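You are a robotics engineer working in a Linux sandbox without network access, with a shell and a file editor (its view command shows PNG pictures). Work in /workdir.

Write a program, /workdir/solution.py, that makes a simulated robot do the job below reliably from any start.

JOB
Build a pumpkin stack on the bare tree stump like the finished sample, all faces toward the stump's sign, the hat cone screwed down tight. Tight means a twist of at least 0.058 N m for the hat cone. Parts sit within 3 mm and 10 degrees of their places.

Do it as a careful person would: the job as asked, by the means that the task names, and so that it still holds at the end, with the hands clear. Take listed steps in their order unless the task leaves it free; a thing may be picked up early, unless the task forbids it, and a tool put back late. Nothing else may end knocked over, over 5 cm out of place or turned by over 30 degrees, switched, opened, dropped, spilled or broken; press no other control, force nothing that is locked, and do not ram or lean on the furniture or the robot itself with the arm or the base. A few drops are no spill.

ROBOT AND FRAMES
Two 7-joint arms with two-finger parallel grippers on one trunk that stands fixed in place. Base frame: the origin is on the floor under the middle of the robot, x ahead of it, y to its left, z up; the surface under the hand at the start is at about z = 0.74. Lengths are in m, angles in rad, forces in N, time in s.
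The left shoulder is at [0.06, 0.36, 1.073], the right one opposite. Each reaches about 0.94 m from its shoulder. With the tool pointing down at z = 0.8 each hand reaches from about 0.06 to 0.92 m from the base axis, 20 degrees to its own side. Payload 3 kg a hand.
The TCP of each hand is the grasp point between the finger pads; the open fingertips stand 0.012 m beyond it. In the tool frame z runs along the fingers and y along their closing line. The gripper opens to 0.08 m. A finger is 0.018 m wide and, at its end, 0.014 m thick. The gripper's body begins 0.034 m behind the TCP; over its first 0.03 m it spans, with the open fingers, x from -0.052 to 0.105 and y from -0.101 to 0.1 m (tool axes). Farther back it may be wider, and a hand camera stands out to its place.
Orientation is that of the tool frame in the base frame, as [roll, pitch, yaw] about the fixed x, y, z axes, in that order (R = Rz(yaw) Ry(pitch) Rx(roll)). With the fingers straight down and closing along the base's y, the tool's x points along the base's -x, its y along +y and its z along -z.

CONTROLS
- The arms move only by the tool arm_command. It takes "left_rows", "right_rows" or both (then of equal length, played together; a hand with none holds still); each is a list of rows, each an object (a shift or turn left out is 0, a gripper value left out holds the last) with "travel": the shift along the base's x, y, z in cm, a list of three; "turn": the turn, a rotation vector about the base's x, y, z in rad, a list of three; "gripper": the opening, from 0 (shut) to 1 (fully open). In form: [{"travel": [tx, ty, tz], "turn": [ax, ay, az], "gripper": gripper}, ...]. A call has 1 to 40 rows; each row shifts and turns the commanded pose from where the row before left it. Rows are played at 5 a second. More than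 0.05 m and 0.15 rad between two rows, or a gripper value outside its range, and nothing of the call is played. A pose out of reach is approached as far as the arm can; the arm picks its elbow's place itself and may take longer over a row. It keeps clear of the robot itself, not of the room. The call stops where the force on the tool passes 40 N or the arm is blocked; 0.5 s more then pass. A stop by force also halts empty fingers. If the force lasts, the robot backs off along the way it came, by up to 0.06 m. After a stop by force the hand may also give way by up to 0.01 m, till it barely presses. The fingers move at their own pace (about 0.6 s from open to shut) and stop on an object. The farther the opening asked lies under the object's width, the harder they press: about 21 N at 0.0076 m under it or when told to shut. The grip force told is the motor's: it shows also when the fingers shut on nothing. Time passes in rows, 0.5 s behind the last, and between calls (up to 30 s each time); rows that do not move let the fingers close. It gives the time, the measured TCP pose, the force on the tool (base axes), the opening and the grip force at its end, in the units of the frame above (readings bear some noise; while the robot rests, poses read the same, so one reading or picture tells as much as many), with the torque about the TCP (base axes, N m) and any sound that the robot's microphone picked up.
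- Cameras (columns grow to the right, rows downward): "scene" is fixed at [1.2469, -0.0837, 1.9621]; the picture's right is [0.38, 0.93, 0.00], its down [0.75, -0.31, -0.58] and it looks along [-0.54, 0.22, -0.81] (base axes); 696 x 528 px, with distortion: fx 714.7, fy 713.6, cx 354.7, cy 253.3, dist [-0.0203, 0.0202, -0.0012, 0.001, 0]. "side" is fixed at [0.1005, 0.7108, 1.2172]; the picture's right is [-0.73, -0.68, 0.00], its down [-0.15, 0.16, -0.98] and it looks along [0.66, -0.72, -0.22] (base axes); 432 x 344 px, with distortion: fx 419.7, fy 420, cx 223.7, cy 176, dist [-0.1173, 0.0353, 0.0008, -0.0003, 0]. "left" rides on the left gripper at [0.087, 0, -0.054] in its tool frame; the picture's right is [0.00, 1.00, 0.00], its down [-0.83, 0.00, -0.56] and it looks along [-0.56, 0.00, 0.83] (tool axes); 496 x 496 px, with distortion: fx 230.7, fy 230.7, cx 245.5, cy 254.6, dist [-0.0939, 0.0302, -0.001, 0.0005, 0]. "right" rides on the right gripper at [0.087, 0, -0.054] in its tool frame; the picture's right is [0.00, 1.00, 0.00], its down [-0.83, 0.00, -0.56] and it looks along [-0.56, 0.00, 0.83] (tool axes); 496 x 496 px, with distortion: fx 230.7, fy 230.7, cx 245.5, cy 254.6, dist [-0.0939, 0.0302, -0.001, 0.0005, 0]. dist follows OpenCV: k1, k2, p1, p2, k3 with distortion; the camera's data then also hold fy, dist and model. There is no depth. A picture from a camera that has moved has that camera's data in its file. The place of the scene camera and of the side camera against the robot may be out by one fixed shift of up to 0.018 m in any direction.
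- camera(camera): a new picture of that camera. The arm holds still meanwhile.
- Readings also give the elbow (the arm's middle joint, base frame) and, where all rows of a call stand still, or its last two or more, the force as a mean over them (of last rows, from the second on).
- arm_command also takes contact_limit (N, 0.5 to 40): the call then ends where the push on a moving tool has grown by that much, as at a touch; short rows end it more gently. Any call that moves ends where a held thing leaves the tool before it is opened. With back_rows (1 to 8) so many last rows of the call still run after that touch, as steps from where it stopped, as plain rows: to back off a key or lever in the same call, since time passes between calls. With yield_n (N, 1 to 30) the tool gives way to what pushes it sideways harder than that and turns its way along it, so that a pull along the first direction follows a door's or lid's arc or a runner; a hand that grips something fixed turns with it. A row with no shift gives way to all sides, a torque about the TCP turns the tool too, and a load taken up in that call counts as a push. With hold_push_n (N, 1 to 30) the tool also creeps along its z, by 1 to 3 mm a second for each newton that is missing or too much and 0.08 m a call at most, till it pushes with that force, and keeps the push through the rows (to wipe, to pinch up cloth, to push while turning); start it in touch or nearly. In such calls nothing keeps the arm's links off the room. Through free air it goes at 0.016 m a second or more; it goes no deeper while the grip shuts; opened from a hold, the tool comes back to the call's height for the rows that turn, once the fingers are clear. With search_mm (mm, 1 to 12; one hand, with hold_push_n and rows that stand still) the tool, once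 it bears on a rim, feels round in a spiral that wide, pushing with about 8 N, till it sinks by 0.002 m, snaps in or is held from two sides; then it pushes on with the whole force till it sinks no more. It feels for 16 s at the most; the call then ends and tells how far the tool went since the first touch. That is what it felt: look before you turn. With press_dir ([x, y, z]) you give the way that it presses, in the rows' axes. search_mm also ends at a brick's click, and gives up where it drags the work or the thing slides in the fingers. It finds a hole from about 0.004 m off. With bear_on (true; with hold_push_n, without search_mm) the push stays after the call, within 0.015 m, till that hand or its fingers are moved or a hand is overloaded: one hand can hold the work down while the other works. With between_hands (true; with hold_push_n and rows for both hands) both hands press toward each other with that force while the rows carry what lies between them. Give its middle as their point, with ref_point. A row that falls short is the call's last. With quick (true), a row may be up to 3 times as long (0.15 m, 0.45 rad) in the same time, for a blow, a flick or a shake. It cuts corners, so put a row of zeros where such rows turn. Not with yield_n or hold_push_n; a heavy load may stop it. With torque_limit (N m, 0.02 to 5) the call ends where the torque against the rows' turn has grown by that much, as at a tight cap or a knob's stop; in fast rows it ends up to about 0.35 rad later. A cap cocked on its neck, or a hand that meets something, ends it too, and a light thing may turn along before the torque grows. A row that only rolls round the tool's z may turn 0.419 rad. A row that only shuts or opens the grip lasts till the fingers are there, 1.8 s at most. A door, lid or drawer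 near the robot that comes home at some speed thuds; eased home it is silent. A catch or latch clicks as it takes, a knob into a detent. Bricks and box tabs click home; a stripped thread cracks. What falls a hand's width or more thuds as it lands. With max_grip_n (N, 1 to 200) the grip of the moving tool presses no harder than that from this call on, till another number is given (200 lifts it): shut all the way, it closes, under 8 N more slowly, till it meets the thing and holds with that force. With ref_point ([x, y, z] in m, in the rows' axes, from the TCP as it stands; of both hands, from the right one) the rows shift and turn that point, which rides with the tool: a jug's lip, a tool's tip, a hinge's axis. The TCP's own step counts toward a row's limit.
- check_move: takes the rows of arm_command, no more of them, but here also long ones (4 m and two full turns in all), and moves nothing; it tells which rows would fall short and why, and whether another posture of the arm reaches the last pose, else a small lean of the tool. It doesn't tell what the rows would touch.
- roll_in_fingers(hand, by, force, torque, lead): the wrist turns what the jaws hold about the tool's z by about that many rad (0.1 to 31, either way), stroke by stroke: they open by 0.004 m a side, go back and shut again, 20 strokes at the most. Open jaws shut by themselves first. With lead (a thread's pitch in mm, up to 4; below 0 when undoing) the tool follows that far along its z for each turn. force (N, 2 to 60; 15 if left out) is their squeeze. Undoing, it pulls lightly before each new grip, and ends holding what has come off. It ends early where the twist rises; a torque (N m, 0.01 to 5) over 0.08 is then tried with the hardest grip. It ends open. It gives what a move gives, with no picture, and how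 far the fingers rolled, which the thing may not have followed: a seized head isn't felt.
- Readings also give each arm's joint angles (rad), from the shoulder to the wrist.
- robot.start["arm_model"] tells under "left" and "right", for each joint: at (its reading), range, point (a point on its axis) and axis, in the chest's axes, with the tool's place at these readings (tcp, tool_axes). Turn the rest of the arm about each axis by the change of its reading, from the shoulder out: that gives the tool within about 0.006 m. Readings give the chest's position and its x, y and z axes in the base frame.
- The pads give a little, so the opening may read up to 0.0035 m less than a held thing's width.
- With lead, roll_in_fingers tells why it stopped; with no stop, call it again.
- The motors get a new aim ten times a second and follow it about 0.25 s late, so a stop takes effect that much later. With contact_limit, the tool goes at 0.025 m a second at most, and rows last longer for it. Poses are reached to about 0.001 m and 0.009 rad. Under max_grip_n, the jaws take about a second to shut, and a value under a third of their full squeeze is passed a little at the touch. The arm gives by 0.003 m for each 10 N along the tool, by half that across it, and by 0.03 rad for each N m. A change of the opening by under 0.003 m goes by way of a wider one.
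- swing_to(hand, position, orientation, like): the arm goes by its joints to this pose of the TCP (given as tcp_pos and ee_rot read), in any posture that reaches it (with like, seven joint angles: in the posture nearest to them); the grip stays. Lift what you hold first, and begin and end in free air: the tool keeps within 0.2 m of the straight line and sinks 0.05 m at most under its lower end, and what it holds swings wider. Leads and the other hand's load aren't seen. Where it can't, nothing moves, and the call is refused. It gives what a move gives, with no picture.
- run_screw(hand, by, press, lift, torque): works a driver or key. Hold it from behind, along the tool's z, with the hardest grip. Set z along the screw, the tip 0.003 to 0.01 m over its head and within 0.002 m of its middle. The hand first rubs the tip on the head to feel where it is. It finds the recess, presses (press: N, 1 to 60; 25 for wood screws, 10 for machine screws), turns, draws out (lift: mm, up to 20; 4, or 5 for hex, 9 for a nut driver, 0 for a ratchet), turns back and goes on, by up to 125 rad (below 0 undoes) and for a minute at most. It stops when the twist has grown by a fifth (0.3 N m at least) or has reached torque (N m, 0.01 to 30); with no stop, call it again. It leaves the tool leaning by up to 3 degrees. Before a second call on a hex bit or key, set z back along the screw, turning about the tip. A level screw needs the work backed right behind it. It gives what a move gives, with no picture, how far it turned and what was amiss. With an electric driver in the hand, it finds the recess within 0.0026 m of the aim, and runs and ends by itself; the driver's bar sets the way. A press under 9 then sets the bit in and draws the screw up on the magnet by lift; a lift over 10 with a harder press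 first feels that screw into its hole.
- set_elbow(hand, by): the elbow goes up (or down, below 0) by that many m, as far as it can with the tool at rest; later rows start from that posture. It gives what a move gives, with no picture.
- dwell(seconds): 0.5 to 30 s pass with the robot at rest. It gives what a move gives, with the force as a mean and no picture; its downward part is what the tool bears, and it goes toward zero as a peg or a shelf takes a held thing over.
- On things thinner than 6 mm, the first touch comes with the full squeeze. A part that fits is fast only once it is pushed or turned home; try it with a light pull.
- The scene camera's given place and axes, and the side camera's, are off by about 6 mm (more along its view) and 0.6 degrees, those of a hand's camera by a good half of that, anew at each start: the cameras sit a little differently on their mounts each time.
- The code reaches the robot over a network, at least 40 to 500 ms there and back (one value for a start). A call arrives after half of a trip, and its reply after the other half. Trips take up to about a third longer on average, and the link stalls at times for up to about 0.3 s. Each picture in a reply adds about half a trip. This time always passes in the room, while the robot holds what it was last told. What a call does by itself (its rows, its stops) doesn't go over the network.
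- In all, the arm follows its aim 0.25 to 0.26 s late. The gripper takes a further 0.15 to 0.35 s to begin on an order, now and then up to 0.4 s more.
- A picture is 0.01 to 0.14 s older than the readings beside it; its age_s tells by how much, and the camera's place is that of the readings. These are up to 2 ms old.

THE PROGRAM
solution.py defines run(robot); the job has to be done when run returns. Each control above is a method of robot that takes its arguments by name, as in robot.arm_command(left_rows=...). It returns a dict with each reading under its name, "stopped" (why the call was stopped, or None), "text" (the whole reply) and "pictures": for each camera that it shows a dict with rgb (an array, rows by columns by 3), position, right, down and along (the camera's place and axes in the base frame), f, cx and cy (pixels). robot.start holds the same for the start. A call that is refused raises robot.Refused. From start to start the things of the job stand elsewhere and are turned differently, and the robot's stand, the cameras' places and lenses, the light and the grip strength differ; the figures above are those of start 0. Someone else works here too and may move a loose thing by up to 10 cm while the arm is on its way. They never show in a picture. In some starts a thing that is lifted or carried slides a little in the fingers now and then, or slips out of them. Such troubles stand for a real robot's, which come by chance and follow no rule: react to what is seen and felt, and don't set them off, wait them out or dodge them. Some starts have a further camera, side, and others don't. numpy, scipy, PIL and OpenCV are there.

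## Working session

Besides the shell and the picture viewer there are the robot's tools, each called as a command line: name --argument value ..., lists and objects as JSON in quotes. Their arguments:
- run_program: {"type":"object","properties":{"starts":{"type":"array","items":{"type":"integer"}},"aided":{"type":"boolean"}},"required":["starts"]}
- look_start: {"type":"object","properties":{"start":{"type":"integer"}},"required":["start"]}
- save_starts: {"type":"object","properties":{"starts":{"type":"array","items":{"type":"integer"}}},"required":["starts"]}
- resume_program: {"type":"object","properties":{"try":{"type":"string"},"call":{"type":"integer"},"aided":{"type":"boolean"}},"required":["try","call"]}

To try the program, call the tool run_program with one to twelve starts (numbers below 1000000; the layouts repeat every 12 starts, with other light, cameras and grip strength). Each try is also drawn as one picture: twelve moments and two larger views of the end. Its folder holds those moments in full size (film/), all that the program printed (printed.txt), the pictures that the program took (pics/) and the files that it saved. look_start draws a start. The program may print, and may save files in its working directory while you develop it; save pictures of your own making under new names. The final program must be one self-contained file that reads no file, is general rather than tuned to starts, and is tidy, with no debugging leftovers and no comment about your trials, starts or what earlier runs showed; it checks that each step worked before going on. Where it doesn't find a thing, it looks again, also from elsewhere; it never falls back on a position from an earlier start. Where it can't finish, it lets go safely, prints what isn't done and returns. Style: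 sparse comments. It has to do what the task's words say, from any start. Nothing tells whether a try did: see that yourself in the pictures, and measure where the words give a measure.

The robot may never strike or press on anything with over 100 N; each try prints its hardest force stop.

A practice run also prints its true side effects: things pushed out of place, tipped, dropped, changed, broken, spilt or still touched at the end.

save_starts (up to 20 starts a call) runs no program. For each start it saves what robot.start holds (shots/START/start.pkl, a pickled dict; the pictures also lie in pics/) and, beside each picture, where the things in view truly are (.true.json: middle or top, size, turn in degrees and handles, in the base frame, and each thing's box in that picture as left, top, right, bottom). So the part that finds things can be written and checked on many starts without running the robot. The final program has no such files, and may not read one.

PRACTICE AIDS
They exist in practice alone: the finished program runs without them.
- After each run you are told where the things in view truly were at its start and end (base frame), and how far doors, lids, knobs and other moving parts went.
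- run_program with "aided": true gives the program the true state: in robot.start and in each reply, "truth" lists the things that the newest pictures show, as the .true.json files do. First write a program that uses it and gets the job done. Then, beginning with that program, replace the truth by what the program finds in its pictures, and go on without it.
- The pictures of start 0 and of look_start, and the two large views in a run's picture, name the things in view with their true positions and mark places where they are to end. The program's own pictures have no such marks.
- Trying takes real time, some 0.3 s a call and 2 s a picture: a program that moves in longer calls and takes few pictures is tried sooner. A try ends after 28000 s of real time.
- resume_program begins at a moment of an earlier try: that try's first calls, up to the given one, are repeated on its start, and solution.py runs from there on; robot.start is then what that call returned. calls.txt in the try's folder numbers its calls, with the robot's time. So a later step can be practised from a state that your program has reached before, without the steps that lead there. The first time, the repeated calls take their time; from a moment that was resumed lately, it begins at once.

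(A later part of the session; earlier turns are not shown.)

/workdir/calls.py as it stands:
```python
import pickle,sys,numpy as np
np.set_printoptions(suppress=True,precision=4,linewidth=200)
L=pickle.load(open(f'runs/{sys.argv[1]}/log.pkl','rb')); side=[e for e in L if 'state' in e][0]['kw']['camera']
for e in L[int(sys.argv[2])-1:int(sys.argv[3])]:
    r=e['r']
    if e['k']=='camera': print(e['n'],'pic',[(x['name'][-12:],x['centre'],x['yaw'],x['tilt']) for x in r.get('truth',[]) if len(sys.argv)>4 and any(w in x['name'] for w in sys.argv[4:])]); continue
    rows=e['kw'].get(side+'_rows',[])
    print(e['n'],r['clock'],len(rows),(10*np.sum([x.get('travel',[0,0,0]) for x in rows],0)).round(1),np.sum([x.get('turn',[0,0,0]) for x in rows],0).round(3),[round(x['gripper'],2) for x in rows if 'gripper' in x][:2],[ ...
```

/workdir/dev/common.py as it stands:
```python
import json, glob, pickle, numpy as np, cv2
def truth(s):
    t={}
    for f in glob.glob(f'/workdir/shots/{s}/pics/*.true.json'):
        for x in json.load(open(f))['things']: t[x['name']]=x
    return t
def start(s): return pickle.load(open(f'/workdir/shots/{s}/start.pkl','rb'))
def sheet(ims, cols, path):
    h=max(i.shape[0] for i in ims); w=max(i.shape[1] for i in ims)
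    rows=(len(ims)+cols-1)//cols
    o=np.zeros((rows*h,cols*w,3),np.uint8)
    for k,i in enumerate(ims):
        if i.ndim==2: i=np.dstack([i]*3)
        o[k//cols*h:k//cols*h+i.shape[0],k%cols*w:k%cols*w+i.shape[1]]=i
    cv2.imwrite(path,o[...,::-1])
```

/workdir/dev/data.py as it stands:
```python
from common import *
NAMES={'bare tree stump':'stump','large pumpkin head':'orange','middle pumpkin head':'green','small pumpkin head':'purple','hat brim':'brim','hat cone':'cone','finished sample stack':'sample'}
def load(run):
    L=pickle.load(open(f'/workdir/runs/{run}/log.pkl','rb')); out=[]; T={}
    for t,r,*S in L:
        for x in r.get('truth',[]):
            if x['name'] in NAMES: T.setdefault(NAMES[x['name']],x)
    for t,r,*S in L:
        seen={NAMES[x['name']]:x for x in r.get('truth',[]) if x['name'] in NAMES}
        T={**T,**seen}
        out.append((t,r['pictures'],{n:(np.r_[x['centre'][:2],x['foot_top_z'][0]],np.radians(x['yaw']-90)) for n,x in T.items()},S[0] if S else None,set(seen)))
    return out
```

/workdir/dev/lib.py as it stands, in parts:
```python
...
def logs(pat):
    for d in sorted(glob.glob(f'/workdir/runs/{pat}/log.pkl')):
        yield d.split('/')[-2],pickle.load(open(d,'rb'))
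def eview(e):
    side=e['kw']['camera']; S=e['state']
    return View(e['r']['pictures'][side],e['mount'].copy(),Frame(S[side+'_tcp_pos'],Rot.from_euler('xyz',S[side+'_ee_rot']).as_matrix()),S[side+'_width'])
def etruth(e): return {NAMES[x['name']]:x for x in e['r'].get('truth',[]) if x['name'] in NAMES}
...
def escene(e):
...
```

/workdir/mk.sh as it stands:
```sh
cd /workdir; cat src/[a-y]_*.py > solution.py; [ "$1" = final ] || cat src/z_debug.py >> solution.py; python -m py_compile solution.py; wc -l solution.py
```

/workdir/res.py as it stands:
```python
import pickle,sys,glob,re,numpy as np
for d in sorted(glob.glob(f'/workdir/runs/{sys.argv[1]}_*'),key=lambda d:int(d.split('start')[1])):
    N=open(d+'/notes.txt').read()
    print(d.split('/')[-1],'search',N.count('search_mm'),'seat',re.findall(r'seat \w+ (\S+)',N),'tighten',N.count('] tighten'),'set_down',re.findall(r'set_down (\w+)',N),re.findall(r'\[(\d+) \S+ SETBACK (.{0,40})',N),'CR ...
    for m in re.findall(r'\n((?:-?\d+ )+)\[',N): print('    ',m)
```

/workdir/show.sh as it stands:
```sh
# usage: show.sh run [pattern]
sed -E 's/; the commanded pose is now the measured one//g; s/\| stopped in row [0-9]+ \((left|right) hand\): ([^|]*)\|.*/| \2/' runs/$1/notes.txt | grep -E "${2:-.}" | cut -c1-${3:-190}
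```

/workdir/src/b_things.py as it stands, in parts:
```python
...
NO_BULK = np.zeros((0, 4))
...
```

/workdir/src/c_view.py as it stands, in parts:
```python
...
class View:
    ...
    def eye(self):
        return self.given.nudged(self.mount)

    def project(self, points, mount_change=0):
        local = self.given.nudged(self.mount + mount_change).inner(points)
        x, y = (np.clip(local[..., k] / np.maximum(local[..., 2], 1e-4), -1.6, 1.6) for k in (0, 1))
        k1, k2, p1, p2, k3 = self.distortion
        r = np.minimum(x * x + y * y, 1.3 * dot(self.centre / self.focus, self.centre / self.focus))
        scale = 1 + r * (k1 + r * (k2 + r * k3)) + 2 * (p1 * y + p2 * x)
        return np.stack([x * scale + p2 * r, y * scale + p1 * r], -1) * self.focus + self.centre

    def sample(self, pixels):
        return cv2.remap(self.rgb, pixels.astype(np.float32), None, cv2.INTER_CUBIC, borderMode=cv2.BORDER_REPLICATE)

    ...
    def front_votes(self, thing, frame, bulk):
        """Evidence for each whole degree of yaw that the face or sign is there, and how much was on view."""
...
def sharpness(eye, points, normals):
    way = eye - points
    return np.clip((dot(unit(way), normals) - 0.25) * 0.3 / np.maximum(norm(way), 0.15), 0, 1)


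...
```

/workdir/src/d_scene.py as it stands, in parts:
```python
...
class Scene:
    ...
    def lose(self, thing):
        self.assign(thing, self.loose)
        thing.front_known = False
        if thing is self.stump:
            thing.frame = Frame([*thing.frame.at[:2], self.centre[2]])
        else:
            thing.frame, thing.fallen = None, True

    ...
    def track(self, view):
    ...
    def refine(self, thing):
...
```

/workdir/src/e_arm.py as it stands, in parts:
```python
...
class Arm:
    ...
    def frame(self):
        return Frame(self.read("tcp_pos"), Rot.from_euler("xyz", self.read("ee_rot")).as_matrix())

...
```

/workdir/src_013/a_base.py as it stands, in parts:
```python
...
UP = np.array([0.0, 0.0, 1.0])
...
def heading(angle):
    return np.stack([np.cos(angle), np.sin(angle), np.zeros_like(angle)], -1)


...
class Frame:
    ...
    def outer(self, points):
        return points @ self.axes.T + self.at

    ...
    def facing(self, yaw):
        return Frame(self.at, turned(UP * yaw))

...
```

run_program --starts '[0,2,4,5,8,11]' --aided true

```text
start 0: the program ran to its end; ended at 857 s after 318 calls; force stops 0; side effects: none; picture: runs/016_start0/film.png
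truly, at the start (base frame, m): bare tree stump middle [0.744, 0.213, 0.959], turned -123.0 degrees; large pumpkin head middle [0.902, 0.217, 0.9], turned -137.0 degrees; middle pumpkin head middle [0.673, 0.132, 0.897], turned 96.0 degrees; small pumpkin head middle [0.65, 0.343, 0.894], turned -156.0 degrees; hat brim middle [0.589, 0.278, 0.887], turned -142.0 degrees; hat cone middle [0.822, 0.123, 0.905], turned 122.0 degrees; notebook middle [0.449, 0.59, 0.886], turned 135.0 degrees; folded green t-shirt middle [0.863, -0.258, 0.77], turned -134.0 degrees
truly, at the end (base frame, m): bare tree stump middle [0.709, 0.212, 0.959], turned -119.0 degrees; large pumpkin head middle [0.708, 0.211, 0.93], turned -118.0 degrees; middle pumpkin head middle [0.709, 0.212, 0.967], turned -118.0 degrees; small pumpkin head middle [0.709, 0.212, 0.998], turned -120.0 degrees; hat brim middle [0.708, 0.212, 1.02], turned 150.0 degrees; hat cone middle [0.709, 0.212, 1.052], turned 102.0 degrees; finished sample stack middle [0.799, 0.41, 0.979], turned -45.0 degrees
truly, parts that move: top white drawer tower drawer slides from 0 (shut) to 304 (open) mm: 0 at the start, 0 to 0 on the way, 0 at the end; second white drawer tower drawer slides from 0 (shut) to 304 (open) mm: 0 at the start, 0 to 0 on the way, 0 at the end; top drawer slides from 0 (shut) to 304 (open) mm: 0 at the start, 0 to 0 on the way, 0 at the end
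the fingers have lost their hold
t 857 calls 318 cpu 28

start 2: the program ran to its end; ended at 1013 s after 392 calls; force stops 0; side effects: none; picture: runs/016_start2/film.png
truly, at the start (base frame, m): bare tree stump middle [0.481, -0.368, 0.959], turned -122.0 degrees; large pumpkin head middle [0.592, -0.214, 0.9], turned 106.0 degrees; middle pumpkin head middle [0.464, -0.477, 0.897], turned -179.0 degrees; small pumpkin head middle [0.659, -0.393, 0.894], turned 174.0 degrees; hat brim middle [0.467, -0.215, 0.887], turned 146.0 degrees; hat cone middle [0.552, -0.475, 0.905], turned -179.0 degrees; notebook middle [0.585, 0.1, 0.886], turned 90.0 degrees; finished sample stack middle [0.705, -0.275, 0.979], turned -90.0 degrees
truly, at the end (base frame, m): bare tree stump middle [0.482, -0.37, 0.959], turned -117.0 degrees; large pumpkin head middle [0.483, -0.37, 0.93], turned -118.0 degrees; middle pumpkin head middle [0.483, -0.37, 0.967], turned -118.0 degrees; small pumpkin head middle [0.483, -0.37, 0.998], turned -118.0 degrees; hat brim middle [0.482, -0.37, 1.02], turned 152.0 degrees; hat cone middle [0.482, -0.37, 1.052], turned -115.0 degrees; finished sample stack middle [0.705, -0.275, 0.979], turned -90.0 degrees
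truly, parts that move: top white drawer tower drawer slides from 0 (shut) to 304 (open) mm: 0 at the start, 0 to 0 on the way, 0 at the end; top drawer slides from 0 (shut) to 304 (open) mm: 0 at the start, 0 to 0 on the way, 0 at the end; second white drawer tower drawer slides from 0 (shut) to 304 (open) mm: 0 at the start, 0 to 0 on the way, 0 at the end
Setback: the orange pumpkin is not where it was.
Setback: the green pumpkin lies otherwise than it seemed.
t 1013 calls 392 cpu 53

start 4: the program ran to its end; ended at 812 s after 334 calls; force stops 0; side effects: none; picture: runs/016_start4/film.png
truly, at the start (base frame, m): bare tree stump middle [0.638, 0.159, 0.959], turned -128.0 degrees; large pumpkin head middle [0.636, 0.362, 0.9], turned -135.0 degrees; middle pumpkin head middle [0.734, 0.044, 0.897], turned 38.0 degrees; small pumpkin head middle [0.83, 0.145, 0.894], turned -35.0 degrees; hat brim middle [0.716, 0.258, 0.887], turned -142.0 degrees; hat cone middle [0.903, 0.235, 0.905], turned 37.0 degrees; finished sample stack middle [0.764, 0.375, 0.979], turned -45.0 degrees; notebook middle [0.414, 0.555, 0.886], turned 135.0 degrees
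truly, at the end (base frame, m): bare tree stump middle [0.643, 0.159, 0.959], turned -116.0 degrees; large pumpkin head middle [0.643, 0.159, 0.93], turned -116.0 degrees; middle pumpkin head middle [0.643, 0.159, 0.967], turned -116.0 degrees; small pumpkin head middle [0.644, 0.159, 0.998], turned -117.0 degrees; hat brim middle [0.644, 0.159, 1.02], turned 153.0 degrees; hat cone middle [0.643, 0.159, 1.052], turned 21.0 degrees; finished sample stack middle [0.764, 0.375, 0.979], turned -45.0 degrees
truly, parts that move: top drawer slides from 0 (shut) to 304 (open) mm: 0 at the start, 0 to 0 on the way, 0 at the end; top white drawer tower drawer slides from 0 (shut) to 304 (open) mm: 0 at the start, 0 to 0 on the way, 0 at the end; second white drawer tower drawer slides from 0 (shut) to 304 (open) mm: 0 at the start, 0 to 0 on the way, 0 at the end
t 812 calls 334 cpu 34

start 5: the program ran to its end; ended at 789 s after 324 calls; force stops 0; side effects: none; picture: runs/016_start5/film.png
truly, at the start (base frame, m): bare tree stump middle [0.541, -0.318, 0.959], turned -81.0 degrees; large pumpkin head middle [0.577, -0.169, 0.9], turned -65.0 degrees; middle pumpkin head middle [0.45, -0.433, 0.897], turned -32.0 degrees; small pumpkin head middle [0.451, -0.171, 0.894], turned 180.0 degrees; hat brim middle [0.57, -0.428, 0.887], turned -72.0 degrees; hat cone middle [0.443, -0.231, 0.905], turned -36.0 degrees; notebook middle [0.585, 0.15, 0.886], turned 90.0 degrees
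truly, at the end (base frame, m): bare tree stump middle [0.542, -0.319, 0.959], turned -79.0 degrees; large pumpkin head middle [0.542, -0.319, 0.93], turned -79.0 degrees; middle pumpkin head middle [0.543, -0.319, 0.967], turned -79.0 degrees; small pumpkin head middle [0.543, -0.319, 0.998], turned -79.0 degrees; hat brim middle [0.542, -0.319, 1.02], turned -79.0 degrees; hat cone middle [0.542, -0.319, 1.052], turned -46.0 degrees; finished sample stack middle [0.705, -0.225, 0.979], turned -90.0 degrees
truly, parts that move: top white drawer tower drawer slides from 0 (shut) to 304 (open) mm: 0 at the start, 0 to 0 on the way, 0 at the end; top drawer slides from 0 (shut) to 304 (open) mm: 0 at the start, 0 to 0 on the way, 0 at the end; second white drawer tower drawer slides from 0 (shut) to 304 (open) mm: 0 at the start, 0 to 0 on the way, 0 at the end
t 789 calls 324 cpu 33

start 8: the program ran to its end; ended at 907 s after 415 calls; force stops 0; side effects: none; picture: runs/016_start8/film.png
truly, at the start (base frame, m): bare tree stump middle [0.851, 0.274, 0.959], turned -22.0 degrees; large pumpkin head middle [0.649, 0.371, 0.9], turned -42.0 degrees; middle pumpkin head middle [0.648, 0.269, 0.897], turned -53.0 degrees; small pumpkin head middle [0.595, 0.317, 0.894], turned -29.0 degrees; hat brim middle [0.789, 0.173, 0.887], turned -136.0 degrees; hat cone middle [0.716, 0.394, 0.905], turned 126.0 degrees; notebook middle [0.484, 0.626, 0.886], turned 135.0 degrees; finished sample stack middle [0.834, 0.445, 0.979], turned -45.0 degrees; top drawer middle [0.479, 0.62, 0.729], slid to 0.0 (shut 0.0, open 0.304)
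truly, at the end (base frame, m): bare tree stump middle [0.85, 0.272, 0.959], turned -24.0 degrees; large pumpkin head middle [0.85, 0.272, 0.93], turned -29.0 degrees; middle pumpkin head middle [0.85, 0.273, 0.967], turned -25.0 degrees; small pumpkin head middle [0.85, 0.272, 0.998], turned -25.0 degrees; hat brim middle [0.85, 0.272, 1.02], turned -25.0 degrees; hat cone middle [0.85, 0.272, 1.052], turned 47.0 degrees; finished sample stack middle [0.834, 0.445, 0.979], turned -45.0 degrees
truly, parts that move: top drawer slides from 0 (shut) to 304 (open) mm: 0 at the start, 0 to 0 on the way, 0 at the end; top white drawer tower drawer slides from 0 (shut) to 304 (open) mm: 0 at the start, 0 to 0 on the way, 0 at the end; second white drawer tower drawer slides from 0 (shut) to 304 (open) mm: 0 at the start, 0 to 0 on the way, 0 at the end
t 907 calls 415 cpu 33

start 11: the program ran to its end; ended at 1028 s after 396 calls; force stops 0; side effects: none; picture: runs/016_start11/film.png
truly, at the start (base frame, m): bare tree stump middle [0.514, -0.337, 0.959], turned 91.0 degrees; large pumpkin head middle [0.433, -0.206, 0.9], turned 30.0 degrees; middle pumpkin head middle [0.554, -0.237, 0.897], turned -172.0 degrees; small pumpkin head middle [0.689, -0.399, 0.894], turned 30.0 degrees; hat brim middle [0.496, -0.436, 0.887], turned -2.0 degrees; hat cone middle [0.424, -0.279, 0.905], turned 7.0 degrees; notebook middle [0.585, 0.15, 0.886], turned 90.0 degrees; finished sample stack middle [0.705, -0.225, 0.979], turned -90.0 degrees
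truly, at the end (base frame, m): bare tree stump middle [0.514, -0.338, 0.959], turned 94.0 degrees; large pumpkin head middle [0.514, -0.339, 0.93], turned 94.0 degrees; middle pumpkin head middle [0.514, -0.339, 0.967], turned 94.0 degrees; small pumpkin head middle [0.515, -0.339, 0.998], turned 93.0 degrees; hat brim middle [0.515, -0.339, 1.02], turned -178.0 degrees; hat cone middle [0.514, -0.338, 1.052], turned -9.0 degrees; finished sample stack middle [0.705, -0.225, 0.979], turned -90.0 degrees
truly, parts that move: top white drawer tower drawer slides from 0 (shut) to 304 (open) mm: 0 at the start, 0 to 0 on the way, 0 at the end; top drawer slides from 0 (shut) to 304 (open) mm: 0 at the start, 0 to 0 on the way, 0 at the end; second white drawer tower drawer slides from 0 (shut) to 304 (open) mm: 0 at the start, 0 to 0 on the way, 0 at the end
Setback: the green pumpkin is not where it was.
t 1028 calls 396 cpu 44
```

```bash
cd /workdir; python res.py 016; for s in 0 2 4 5 8 11; do echo == $s; bash show.sh 016_start$s ' R |SETB|s\] +(cone|brim|orange|green|purple) err.*(tilt [1-9]|/[1-9])' 130 | sed -E 's/err.*tilt/tilt/; s/ [0-9]+s\] +/ /; s/True/T/g; s/False/F/g' | cut -c1-45| tr '\n' ';'; echo; done
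```

```text
016_start0 search 4 seat ['0.3', '-0.4', '-0.5', '-0.0', '3.0', '0.2'] tighten 1 set_down ['stump'] [('99', 'the fingers have lost their hold')] 
     7 2 8 12 6 5 10 12 14 14 19 
016_start2 search 4 seat ['0.4', '-1.2', '-1.0', '-0.6', '3.1', '0.0'] tighten 1 set_down ['hat'] [('34', 'the orange pumpkin is not where it was'), ('103', 'the green pumpkin lies otherwise than it')] 
     9 9 9 10 12 4 17 9 2 17 13 
016_start4 search 3 seat ['-0.0', '-0.5', '-0.6', '-1.5', '3.2', '0.0'] tighten 1 set_down [] [] 
     4 9 7 7 14 10 12 13 15 
016_start5 search 2 seat ['0.4', '-0.3', '-0.5', '-0.9', '3.5', '-0.1'] tighten 1 set_down [] [] 
     6 6 11 7 10 9 8 10 13 15 15 
016_start8 search 2 seat ['0.3', '-0.1', '-0.3', '0.2', '4.5', '0.1'] tighten 1 set_down [] [] 
     7 7 7 8 4 10 4 2 5 4 8 9 4 3 3 8 14 8 13 10 9 17 4 11 6 15 4 16 10 8 4 9 19 15 20 
016_start11 search 1 seat ['0.2', '0.1', '-0.4', '-0.8', '1.3', '-3.8'] tighten 1 set_down ['purple'] [('57', 'the green pumpkin is not where it was')] 
     5 8 11 4 12 11 14 13 14 
== 0
[99 SETBACK the fingers have lost their hold;[157 R brim tilt 136 0.8948 0.0289;[163 brim tilt 180/180 T T v1;[168 brim tilt 180/180 T T v3;[174 brim tilt 180/180 T T v5;[188 R brim tilt 38 0.8963 0.055;
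== 2
[34 SETBACK the orange pumpkin is not where i;[88 R green tilt 72 0.9059 0.0468;[94 green tilt 66/66 T F v1;[98 green tilt 66/66 T F v3;[103 green tilt 114/66 T T v5;[103 SETBACK the green pumpkin lies otherwise;[106 green tilt 66/66 T F v6;[112 green tilt 66/66 T T v8;[124 R green tilt 12 0.9004 0.0472;[236 R cone tilt 65 0.9016 0.0269;[242 cone tilt 109/109 T T v1;[246 cone tilt 109/109 T T v3;[251 cone tilt 109/109 T T v5;[262 R cone tilt 109 0.8969 0.0274;[266 cone tilt 109/109 T T v1;[270 cone tilt 109/109 T T v3;[275 cone tilt 109/109 T T v5;[286 R cone tilt 39 0.8965 0.028;
== 4
[29 R orange tilt 72 0.9096 0.0543;[33 orange tilt 66/66 T T v1;[37 orange tilt 66/66 T T v3;[39 orange tilt 66/66 T T v1;[43 orange tilt 66/66 T T v3;[47 orange tilt 66/66 T T v5;[59 R orange tilt 8 0.9029 0.0548;[175 R brim tilt 123 0.9024 0.0296;[181 brim tilt 180/180 T T v1;[185 brim tilt 180/180 T T v3;[191 brim tilt 180/180 T T v5;[205 R brim tilt 31 0.8968 0.0553;
== 5
[24 R orange tilt 71 0.9099 0.0541;[30 orange tilt 66/66 T F v1;[35 orange tilt 66/66 T F v3;[39 orange tilt 66/66 T F v5;[51 R orange tilt 10 0.9034 0.0551;[164 R brim tilt 142 0.895 0.0291;[170 brim tilt 180/180 T T v1;[174 brim tilt 180/180 T T v3;[180 brim tilt 180/180 T T v5;[194 R brim tilt 39 0.8997 0.0549;
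== 8
[32 R orange tilt 72 0.9101 0.0549;[38 orange tilt 90/66 T F v1;[42 orange tilt 66/66 T F v3;[46 orange tilt 66/66 T F v5;[58 R orange tilt 17 0.905 0.0562;[172 R brim tilt 138 0.8949 0.0294;[178 brim tilt 180/180 T T v1;[183 brim tilt 180/180 T T v3;[189 brim tilt 180/180 T T v5;[202 R brim tilt 25 0.8949 0.0553;
== 11
[57 SETBACK the green pumpkin is not where it;[107 R purple tilt 65 0.9031 0.0385;[111 purple tilt 66/66 T F v1;[115 purple tilt 66/66 T F v3;[120 purple tilt 66/66 T F v5;[131 R purple tilt 122 0.902 0.0383;[137 purple tilt 90/90 T F v1;[141 purple tilt 90/90 T F v3;[146 purple tilt 90/90 T T v5;[157 R purple tilt 90 0.9016 0.0389;[161 purple tilt 90/90 T F v1;[165 purple tilt 90/90 T F v3;[171 purple tilt 90/90 T T v5;[183 R purple tilt 30 0.8997 0.0396;[236 R brim tilt 130 0.8974 0.0294;[242 brim tilt 180/180 T T v1;[246 brim tilt 180/180 T T v3;[253 brim tilt 180/180 T T v5;[267 R brim tilt 53 0.9024 0.0547;
```

```bash
cd /workdir; bash mk.sh; tail -2 runs/008_start10/calls.txt; python calls.py 008_start10 26 32 pumpkin | cut -c1-250
```

```text
1454 solution.py
114 311.0 s arm_command
115 314.9 s arm_command
26 75.0 36 [ -72.4 -174.4  182.1] [0.003 0.001 2.276] [] [] [0.5683, -0.2176, 1.0369] [-3.141, 0.004, -2.533] 0.0 [-1.3, -0.5, 0.4] 0.0 stopped in row 8 (right h
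27 76.8 3 [0 0 0] [0 0 0] [0.3] [] [0.5686, -0.2175, 1.0357] [-3.141, 0.002, -2.533] 0.024 [0.5, -0.1, -0.8] 0.02 
28 78.9 7 [ 0.   0.  93.8] [ 0.  0. -0.] [] [] [0.5688, -0.2175, 1.1302] [-3.141, 0.002, -2.533] 0.024 [0.2, 0.0, 0.0] 0.01 
29 81.2 7 [ 28.7 -60.5  80. ] [-0.094  0.234 -0.457] [] [] [0.5958, -0.2777, 1.2091] [3.14, -0.253, -2.984] 0.024 [-0.2, 0.0, 1.3] 0.01 
30 pic [('pumpkin head', [0.482, -0.166, 0.9], 147.0, 180), ('pumpkin head', [0.655, -0.32, 0.897], 172.0, 0), ('pumpkin head', [0.46, -0.225, 0.894], 168.0, 0)]
31 85.9 15 [-111.1  170.8 -245.8] [-0.08  -0.537 -0.6  ] [] [] [0.4856, -0.1087, 0.9636] [3.14, 0.303, 2.698] 0.024 [0.7, 0.2, -0.5] 0.0 
32 pic [('pumpkin head', [0.482, -0.166, 0.9], 147.0, 180), ('pumpkin head', [0.655, -0.32, 0.897], 172.0, 0), ('pumpkin head', [0.46, -0.225, 0.894], 168.0, 0)]
```

resume_program --try "008_start10" --call 30 --aided true

```text
start 10: the program ran to its end; ended at 445 s after 118 calls; force stops 1, the hardest at 40 N; side effects: none; picture: runs/017_start10/film.png
truly, at the start (base frame, m): bare tree stump middle [0.529, -0.333, 0.959], turned 82.0 degrees; large pumpkin head middle [0.567, -0.219, 0.9], turned -48.0 degrees; middle pumpkin head middle [0.655, -0.32, 0.897], turned 172.0 degrees; small pumpkin head middle [0.46, -0.225, 0.894], turned 168.0 degrees; hat brim middle [0.674, -0.437, 0.887], turned 85.0 degrees; hat cone middle [0.658, -0.253, 0.905], turned 5.0 degrees; notebook middle [0.635, 0.15, 0.886], turned 90.0 degrees; finished sample stack middle [0.755, -0.225, 0.979], turned -90.0 degrees
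truly, at the end (base frame, m): bare tree stump middle [0.495, -0.393, 0.959], turned 83.0 degrees; large pumpkin head middle [0.495, -0.392, 0.93], turned 83.0 degrees; middle pumpkin head middle [0.655, -0.32, 0.897], turned 172.0 degrees; small pumpkin head middle [0.46, -0.225, 0.894], turned 168.0 degrees; hat brim middle [0.674, -0.437, 0.887], turned 85.0 degrees; hat cone middle [0.658, -0.253, 0.905], turned 5.0 degrees; finished sample stack middle [0.755, -0.225, 0.979], turned -90.0 degrees
truly, parts that move: top white drawer tower drawer slides from 0 (shut) to 304 (open) mm: 0 at the start, 0 to 0 on the way, 0 at the end; second white drawer tower drawer slides from 0 (shut) to 304 (open) mm: 0 at the start, 0 to 0 on the way, 0 at the end; top drawer slides from 0 (shut) to 304 (open) mm: 0 at the start, 0 to 0 on the way, 0 at the end
Setback: the orange pumpkin lies otherwise than it seemed.
Not done: orange pumpkin, green pumpkin, purple pumpkin, hat brim, hat cone (test done).
t 445 calls 118 cpu 27
```

resume_program --try "011_start17" --call 47 --aided true

```text
start 17: the program ran to its end; ended at 149 s after 12 calls; force stops 0; side effects: stack large on the floor; picture: runs/018_start17/film.png
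truly, at the start (base frame, m): bare tree stump middle [0.541, -0.318, 0.959], turned -81.0 degrees; large pumpkin head middle [0.577, -0.169, 0.9], turned -65.0 degrees; middle pumpkin head middle [0.45, -0.433, 0.897], turned -32.0 degrees; small pumpkin head middle [0.451, -0.171, 0.894], turned 180.0 degrees; hat brim middle [0.57, -0.428, 0.887], turned -72.0 degrees; hat cone middle [0.443, -0.231, 0.905], turned -36.0 degrees; finished sample stack middle [0.705, -0.225, 0.979], turned -90.0 degrees; notebook middle [0.585, 0.15, 0.886], turned 90.0 degrees
truly, at the end (base frame, m): bare tree stump middle [0.541, -0.318, 0.959], turned -81.0 degrees; large pumpkin head middle [-0.693, -1.123, 0.02], turned 159.0 degrees; middle pumpkin head middle [0.486, -0.406, 0.897], turned -85.0 degrees; small pumpkin head middle [0.529, -0.408, 0.894], turned 46.0 degrees; hat brim middle [0.566, -0.436, 0.887], turned -70.0 degrees; hat cone middle [0.443, -0.231, 0.905], turned -36.0 degrees; finished sample stack middle [0.705, -0.225, 0.979], turned -90.0 degrees; top white drawer tower drawer middle [0.577, -0.3, 0.729], slid to -0.0 (shut 0.0, open 0.304)
truly, parts that move: top white drawer tower drawer slides from 0 (shut) to 304 (open) mm: 0 at the start, 0 to 0 on the way, -0 at the end; top drawer slides from 0 (shut) to 304 (open) mm: 0 at the start, 0 to 0 on the way, 0 at the end; second white drawer tower drawer slides from 0 (shut) to 304 (open) mm: 0 at the start, 0 to 0 on the way, 0 at the end
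Not done: orange pumpkin, green pumpkin, purple pumpkin, hat brim, hat cone (the arm was stopped on its way).
The hand could not withdraw fully: the arm was stopped on its way.
t 149 calls 12 cpu 4
```

resume_program --try "013_start38" --call 27 --aided true

```text
start 38: the program ran to its end; ended at 868 s after 270 calls; force stops 0; side effects: none; picture: runs/019_start38/film.png
truly, at the start (base frame, m): bare tree stump middle [0.481, -0.368, 0.959], turned -122.0 degrees; large pumpkin head middle [0.592, -0.215, 0.9], turned 106.0 degrees; middle pumpkin head middle [0.464, -0.477, 0.897], turned -180.0 degrees; small pumpkin head middle [0.659, -0.393, 0.894], turned 174.0 degrees; hat brim middle [0.467, -0.215, 0.887], turned 146.0 degrees; hat cone middle [0.552, -0.475, 0.905], turned -179.0 degrees; notebook middle [0.585, 0.1, 0.886], turned 90.0 degrees; finished sample stack middle [0.705, -0.275, 0.979], turned -90.0 degrees
truly, at the end (base frame, m): bare tree stump middle [0.549, -0.401, 0.959], turned -119.0 degrees; large pumpkin head middle [0.549, -0.401, 0.93], turned 62.0 degrees; middle pumpkin head middle [0.464, -0.477, 0.897], turned -180.0 degrees; small pumpkin head middle [0.659, -0.393, 0.894], turned 174.0 degrees; hat brim middle [0.467, -0.215, 0.887], turned 146.0 degrees; hat cone middle [0.552, -0.475, 0.905], turned -179.0 degrees; finished sample stack middle [0.705, -0.275, 0.979], turned -90.0 degrees
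truly, parts that move: top drawer slides from 0 (shut) to 304 (open) mm: 0 at the start, 0 to 0 on the way, 0 at the end; top white drawer tower drawer slides from 0 (shut) to 304 (open) mm: 0 at the start, 0 to 0 on the way, 0 at the end; second white drawer tower drawer slides from 0 (shut) to 304 (open) mm: 0 at the start, 0 to 0 on the way, 0 at the end
Not done: orange pumpkin, green pumpkin, purple pumpkin, hat brim, hat cone (test done).
t 868 calls 270 cpu 59
```

```bash
cd /workdir; bash show.sh 019_start38 'SETB|pick|set_down|roll_|thread|in_hand|s\] +orange err|seat' 150 | sed -E 's/ [0-9]+s\] +/ /; s/True/T/g; s/False/F/g'; bash show.sh 018_start17 'call' 250 | tail -2;  bash show.sh 017_start10 'SETB|pick|set_down|roll_|thread|in_hand|s\] +orange err|seat|40 N' 150 | sed -E 's/ [0-9]+s\] +/ /; s/True/T/g; s/False/F/g'
```

```text
[11 orange err [-0.7  0.5 -7.9] yaw 5.5 tilt 90/90 T F v1
[15 orange err [-0.8  0.5 -7.9] yaw -1.6 tilt 90/90 T F v3
[15 pick orange pumpkin [ 0.5912 -0.2305  0.9084  3.6652 -0.14  ]
[20 orange err [-0.6  0.5 -7.9] yaw 2.1 tilt 90/90 T F v5
[25 set_down orange pumpkin [ 0.5612 -0.2155  0.8801]
[34 orange err [-0.9 -0.1 -6.8] yaw -10.2 tilt 90/90 T F v1
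[38 orange err [-0.3  1.7 -6.8] yaw -5.8 tilt 90/90 T F v3
[38 pick orange pumpkin [ 0.5617 -0.2143  0.9085  4.1888 -0.4   ]
[42 orange err [-1.9 -0.7 -6.8] yaw -179.2 tilt 90/90 T F v1
[47 roll_upright orange pumpkin
[56 orange err [-0.1 -0.   0.6] yaw -155.0 tilt 0/180 F  v1
[60 orange err [-0.1  0.2  0.6] yaw 178.2 tilt 0/180 F  v3
[64 orange err [-0.   0.1  0.6] yaw 178.7 tilt 0/180 F  v5
[67 orange err [0.  0.2 0.6] yaw 179.1 tilt 0/180 F  v6
[71 orange err [0.  0.  0.6] yaw 179.3 tilt 0/180 F  v8
[71 pick orange pumpkin [ 0.538  -0.265   0.9026  1.8326  0.    ]
[77 orange err [0.2 0.  0.6] yaw 179.4 tilt 0/180 F  v10
[82 set_down orange pumpkin [ 0.553  -0.265   0.8806]
[92 orange err [-1.5  0.5  0.6] yaw 179.3 tilt 0/180 F  v1
[96 orange err [-1.4  0.3  0.6] yaw -179.2 tilt 0/180 F  v3
[100 orange err [-0.8  0.5  0.6] yaw -179.6 tilt 0/180 F  v5
[104 orange err [-0.7  0.5  0.6] yaw -179.9 tilt 0/180 F  v7
[107 orange err [-0.7  0.5  0.6] yaw -179.8 tilt 0/180 F  v8
[107 pick orange pumpkin [ 0.5523 -0.2645  0.9026  6.7195  0.    ]
[112 orange err [-0.6  0.4  0.6] yaw -179.8 tilt 0/180 F  v10
[117 set_down orange pumpkin [ 0.5523 -0.2645  0.8806]
[127 orange err [-0.5  0.2  0.7] yaw -179.8 tilt 0/180 F  v1
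[131 orange err [-0.5  0.3  0.7] yaw 179.0 tilt 0/180 F  v3
[135 orange err [-0.6  0.5  0.7] yaw 179.8 tilt 0/180 F  v5
[139 orange err [-0.5  0.4  0.7] yaw -180.0 tilt 0/180 F  v7
[142 orange err [-0.4  0.5  0.7] yaw -179.9 tilt 0/180 F  v8
[142 pick orange pumpkin [ 0.5526 -0.2655  0.9027  6.7195  0.    ]
[147 orange err [-0.3  0.4  0.7] yaw -179.8 tilt 0/180 F  v10
[152 set_down orange pumpkin [ 0.5676 -0.2055  0.8807]
[162 orange err [0.4 0.7 0.8] yaw 177.9 tilt 0/180 F  v1
[166 orange err [0.1 0.7 0.8] yaw 179.8 tilt 0/180 F  v3
[170 orange err [0.2 0.6 0.8] yaw 179.5 tilt 0/180 F  v5
[174 orange err [0.3 0.7 0.8] yaw 179.6 tilt 0/180 F  v7
[178 orange err [0.4 0.7 0.8] yaw 179.6 tilt 0/180 F  v9
[178 pick orange pumpkin [ 0.5674 -0.2053  0.9028  6.2832  0.    ]
[183 orange err [0.4 0.4 0.8] yaw 179.6 tilt 0/180 F  v11
[188 set_down orange pumpkin [ 0.5524 -0.2653  0.8808]
[198 orange err [-1.1 -0.3  0.8] yaw 179.6 tilt 0/180 F  v1
[202 orange err [-1.3 -0.2  0.8] yaw 179.2 tilt 0/180 F  v3
[206 orange err [-0.8 -0.1  0.8] yaw 179.8 tilt 0/180 F  v5
[210 orange err [-0.7 -0.1  0.8] yaw 179.5 tilt 0/180 F  v7
[213 orange err [-0.7 -0.1  0.8] yaw 179.8 tilt 0/180 F  v8
[213 pick orange pumpkin [ 0.5513 -0.2651  0.9028  6.7195  0.    ]
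[218 orange err [-0.6 -0.2  0.8] yaw 179.7 tilt 0/180 F  v10
[223 set_down orange pumpkin [ 0.5513 -0.2651  0.8808]
[233 orange err [0.3 0.  0.8] yaw 179.8 tilt 0/180 F  v1
[237 orange err [ 0.  -0.1  0.8] yaw 178.2 tilt 0/180 F  v3
[241 orange err [0.1 0.  0.8] yaw 178.8 tilt 0/180 T  v5
[241 pick orange pumpkin [ 0.5511 -0.265   0.9028  5.7596  0.    ]
[246 orange err [0.1 0.  0.8] yaw 179.0 tilt 0/180 T  v7
[251 thread orange pumpkin
[255 in_hand [0.7 0.1 0.1] [ 0.   0.7 -0.5] orange err [0.2 0.8 0.9] yaw 179.5 tilt 0/180 T  v0
[268 seat orange -0.1 paint 1.0
[268 SETBACK test done
[10 145s]   call {} z 1.1316 F [0.3, 0.2, 0.3] M -0.02 | None |  []
[12 149s]   call {} z 1.1307 F [-0.3, 1.0, 0.2] M 0.01 | None |  []
[23 orange err [0.9 1.  1.1] yaw -90.5 tilt 0/180 F  v5
[27 orange err [0.5 0.2 1.1] yaw -90.8 tilt 0/180 F  v7
[31 orange err [-0.1  0.1  1.1] yaw -90.2 tilt 0/180 F  v9
[34 orange err [-0.1  0.2  1.1] yaw -90.3 tilt 180/180 T T v10
[34 pick orange pumpkin [ 0.4819 -0.1658  0.9011  6.9813 -0.4   ]
[40 orange err [-0.1  0.3  1.1] yaw -90.5 tilt 180/180 T T v12
[45 roll_upright orange pumpkin
[54 orange err [ 0.3 -1.1 -6.9] yaw -175.5 tilt 90/114 T F v1
[58 orange err [-0.2  0.3 -6.9] yaw 175.2 tilt 66/114 T F v3
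[58 pick orange pumpkin [ 0.5518 -0.2117  0.9099  4.4506 -0.4   ]
[62 orange err [-0.3 -0.1 -6.9] yaw 0.2 tilt 114/114 T T v5
[62 SETBACK the orange pumpkin lies otherwise than it seemed
[65 orange err [-0.3 -0.1 -7.1] yaw 0.2 tilt 114/114 T T v6
[65 pick orange pumpkin [ 0.5517 -0.2121  0.9097  4.5379 -0.4   ]
[69 orange err [-0.3 -0.2 -7.1] yaw 0.5 tilt 114/114 T T v8
[74 roll_upright orange pumpkin
[83 orange err [0.4 0.1 0.9] yaw 51.0 tilt 0/0 F  v1
[87 orange err [-0.3  0.4  0.9] yaw 88.8 tilt 0/0 F  v3
[91 orange err [0.  0.3 0.9] yaw -0.1 tilt 0/0 T  v5
[91 pick orange pumpkin [ 0.558  -0.2637  0.9029  5.4105  0.    ]
[96 orange err [-0.   0.3  0.9] yaw 0.7 tilt 0/0 T  v7
[101 thread orange pumpkin
[104 in_hand [-0.4 -0.5  0.3] [0.  0.8 0.9] orange err [ 0.1 -0.1  0.8] yaw -0.2 tilt 0/0 T  v0
[116 seat orange 1.1 paint 0.97
[116 SETBACK test done
```

```bash
cd /workdir/dev; cat > t20.py <<'E'
from lib import *
ims=[]
def unwrap(p,body,v):
    u=np.linspace(.9,-.9,181)[:,None]; az=np.radians(np.linspace(-60,60,361))
    g=p.radius*(1-.3*abs(u)**2.66)
    pts=heading(az)[None]*g[...,None]+UP*((1+u)*p.height/2)[...,None]
    im=np.clip(v.sample(v.project(body.outer(pts))),0,255); im=np.clip(im*200/np.percentile(im,98),0,255).astype(np.uint8)
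    im[::10,::15]=255; im[90,::3]=255; return cv2.resize(im,None,fx=1.3,fy=1.6)
for run,k,a,b in (('015_start2',0,95,108),('015_start5',2,104,118),('016_start2',1,92,112),('016_start11',2,135,146),('016_start11',2,160,171),('017_start10',0,52,69)):
  for name,L in logs(run):
    es=[e for e in L if 'frames' in e and a<=e['n']<=b and not e['held']]
    sc,v,P=escene(es[0]); p=sc.parts[k]; sc.lose(p)
    for e in es: sc.track(eview(e))
    sc.refine(p); body=p.frame@p.rest
    V=np.array([v.front_votes(p,body,NO_BULK)[0] for v in p.views]); i,d=np.unravel_index(V.argmax(),V.shape)
    ims.append(unwrap(p,body@Frame(0*UP).facing(np.radians(d)),p.views[i]))
for name,L in logs('019_start38'):
  for n in (60,96,241):
    e=L[n-1]; sc,v,P=escene([x for x in L[n:] if 'frames' in x][0]); p=sc.parts[0]; x=etruth(e)['orange']
    vs=[eview(x) for x in L[n-5:n+8] if 'frames' in x]
    body=p.frame.facing(np.radians(x['yaw']+90))@p.flip
    ims.append(unwrap(p,body,max(vs,key=lambda v:sharpness(v.eye.at,body.at,body.axes[:,0]))))
sheet(ims,3,'o.png')
E
python t20.py
```

```text
(no output)
```

View /workdir/dev/o.png

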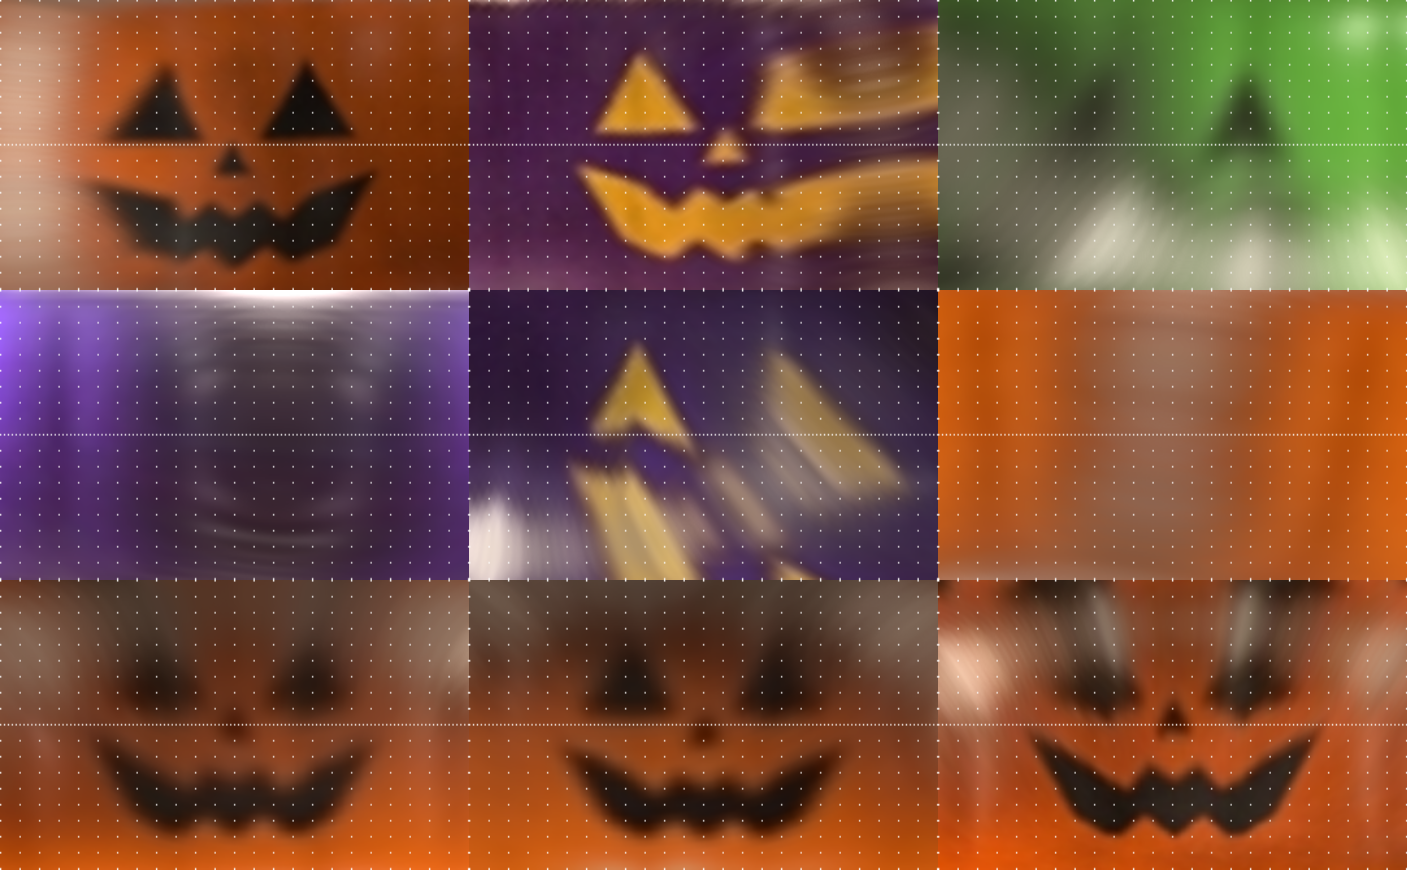

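```bash
cd /workdir/dev; cat t14.py t15.py
```

```text
from lib import *
import sys
R=[]
for pat in sys.argv[1:]:
  for name,L in logs(pat):
    for e in L:
        if 'frames' not in e or not e['frames']['sample'] or e['n']>400: continue
        T=etruth(e); sc,v,P=escene(e)
        for t in sc.loose:
            x=T.get(short(t))
            if x and t.name!='stump': t.frame=Frame([*x['centre'][:2],e['level']]).facing(np.radians(x['yaw']-90))
        for t in sc.loose:
            x=T.get(short(t))
            if not x or t in (sc.stump,sc.cone) or x['tilt']>3 or x['centre'][2]>0.91: continue
            if not sc.in_place(t,v): continue
            bulk=sc.bulk(t); fit_alone(t,[v],bulk,ALONG_TABLE,(4,2))
            rim=t.frame.outer(ring(0.0052,t.height,360)); col=v.sample(v.project(rim)[None])[0]
            c=-(col*np.exp(4j*ROUND)[:,None]).mean(0)*v.sees(rim,bulk).all()
            d=v.eye.at-t.frame.at-UP*t.height
            vs=v.front_votes(t,t.frame,bulk)[:,::90] if t is not sc.brim else np.zeros((2,4))
            R.append(dict(run=name,n=e['n'],k=short(t),c=c,hs=np.array(t.outlines[-1][1]),st=np.array(t.step),dist=norm(d),steep=np.degrees(np.arccos(unit(d)[2])),vs=vs))
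pickle.dump(R,open('t14.pkl','wb'))
from lib import *
R=pickle.load(open('t14.pkl','rb'))
for k in ('orange','green','purple','brim'):
    for lab,sel in (('steep',lambda r:r['steep']<22),('obl',lambda r:r['steep']>=22)):
        rr=[r for r in R if r['k']==k and sel(r) and abs(r['c']).sum()>0]
        for nm,f in (('hole',lambda r:r['hs']),('chroma',lambda r:-r['st'])):
            c=np.array([r['c']@f(r) for r in rr]); ok=abs(c)>2; a=abs(np.degrees(np.angle(c[ok]))/4)
            print(k,lab,nm,len(rr),ok.sum(),'amp',np.median(abs(c)).round(1),np.percentile(a,[50,90,99]).round(1) if ok.any() else '',(a>8).sum())
print('false sides')
for r in sorted(R,key=lambda r:-r['vs'][0,1:].max())[:14]: print(r['run'],r['n'],r['k'],round(r['dist'],2),round(r['steep']),r['vs'].round(2).tolist())
print('missed')
for r in sorted(R,key=lambda r:r['vs'][0,0])[:10]: print(r['run'],r['n'],r['k'],round(r['dist'],2),round(r['steep']),r['vs'].round(2).tolist())
```

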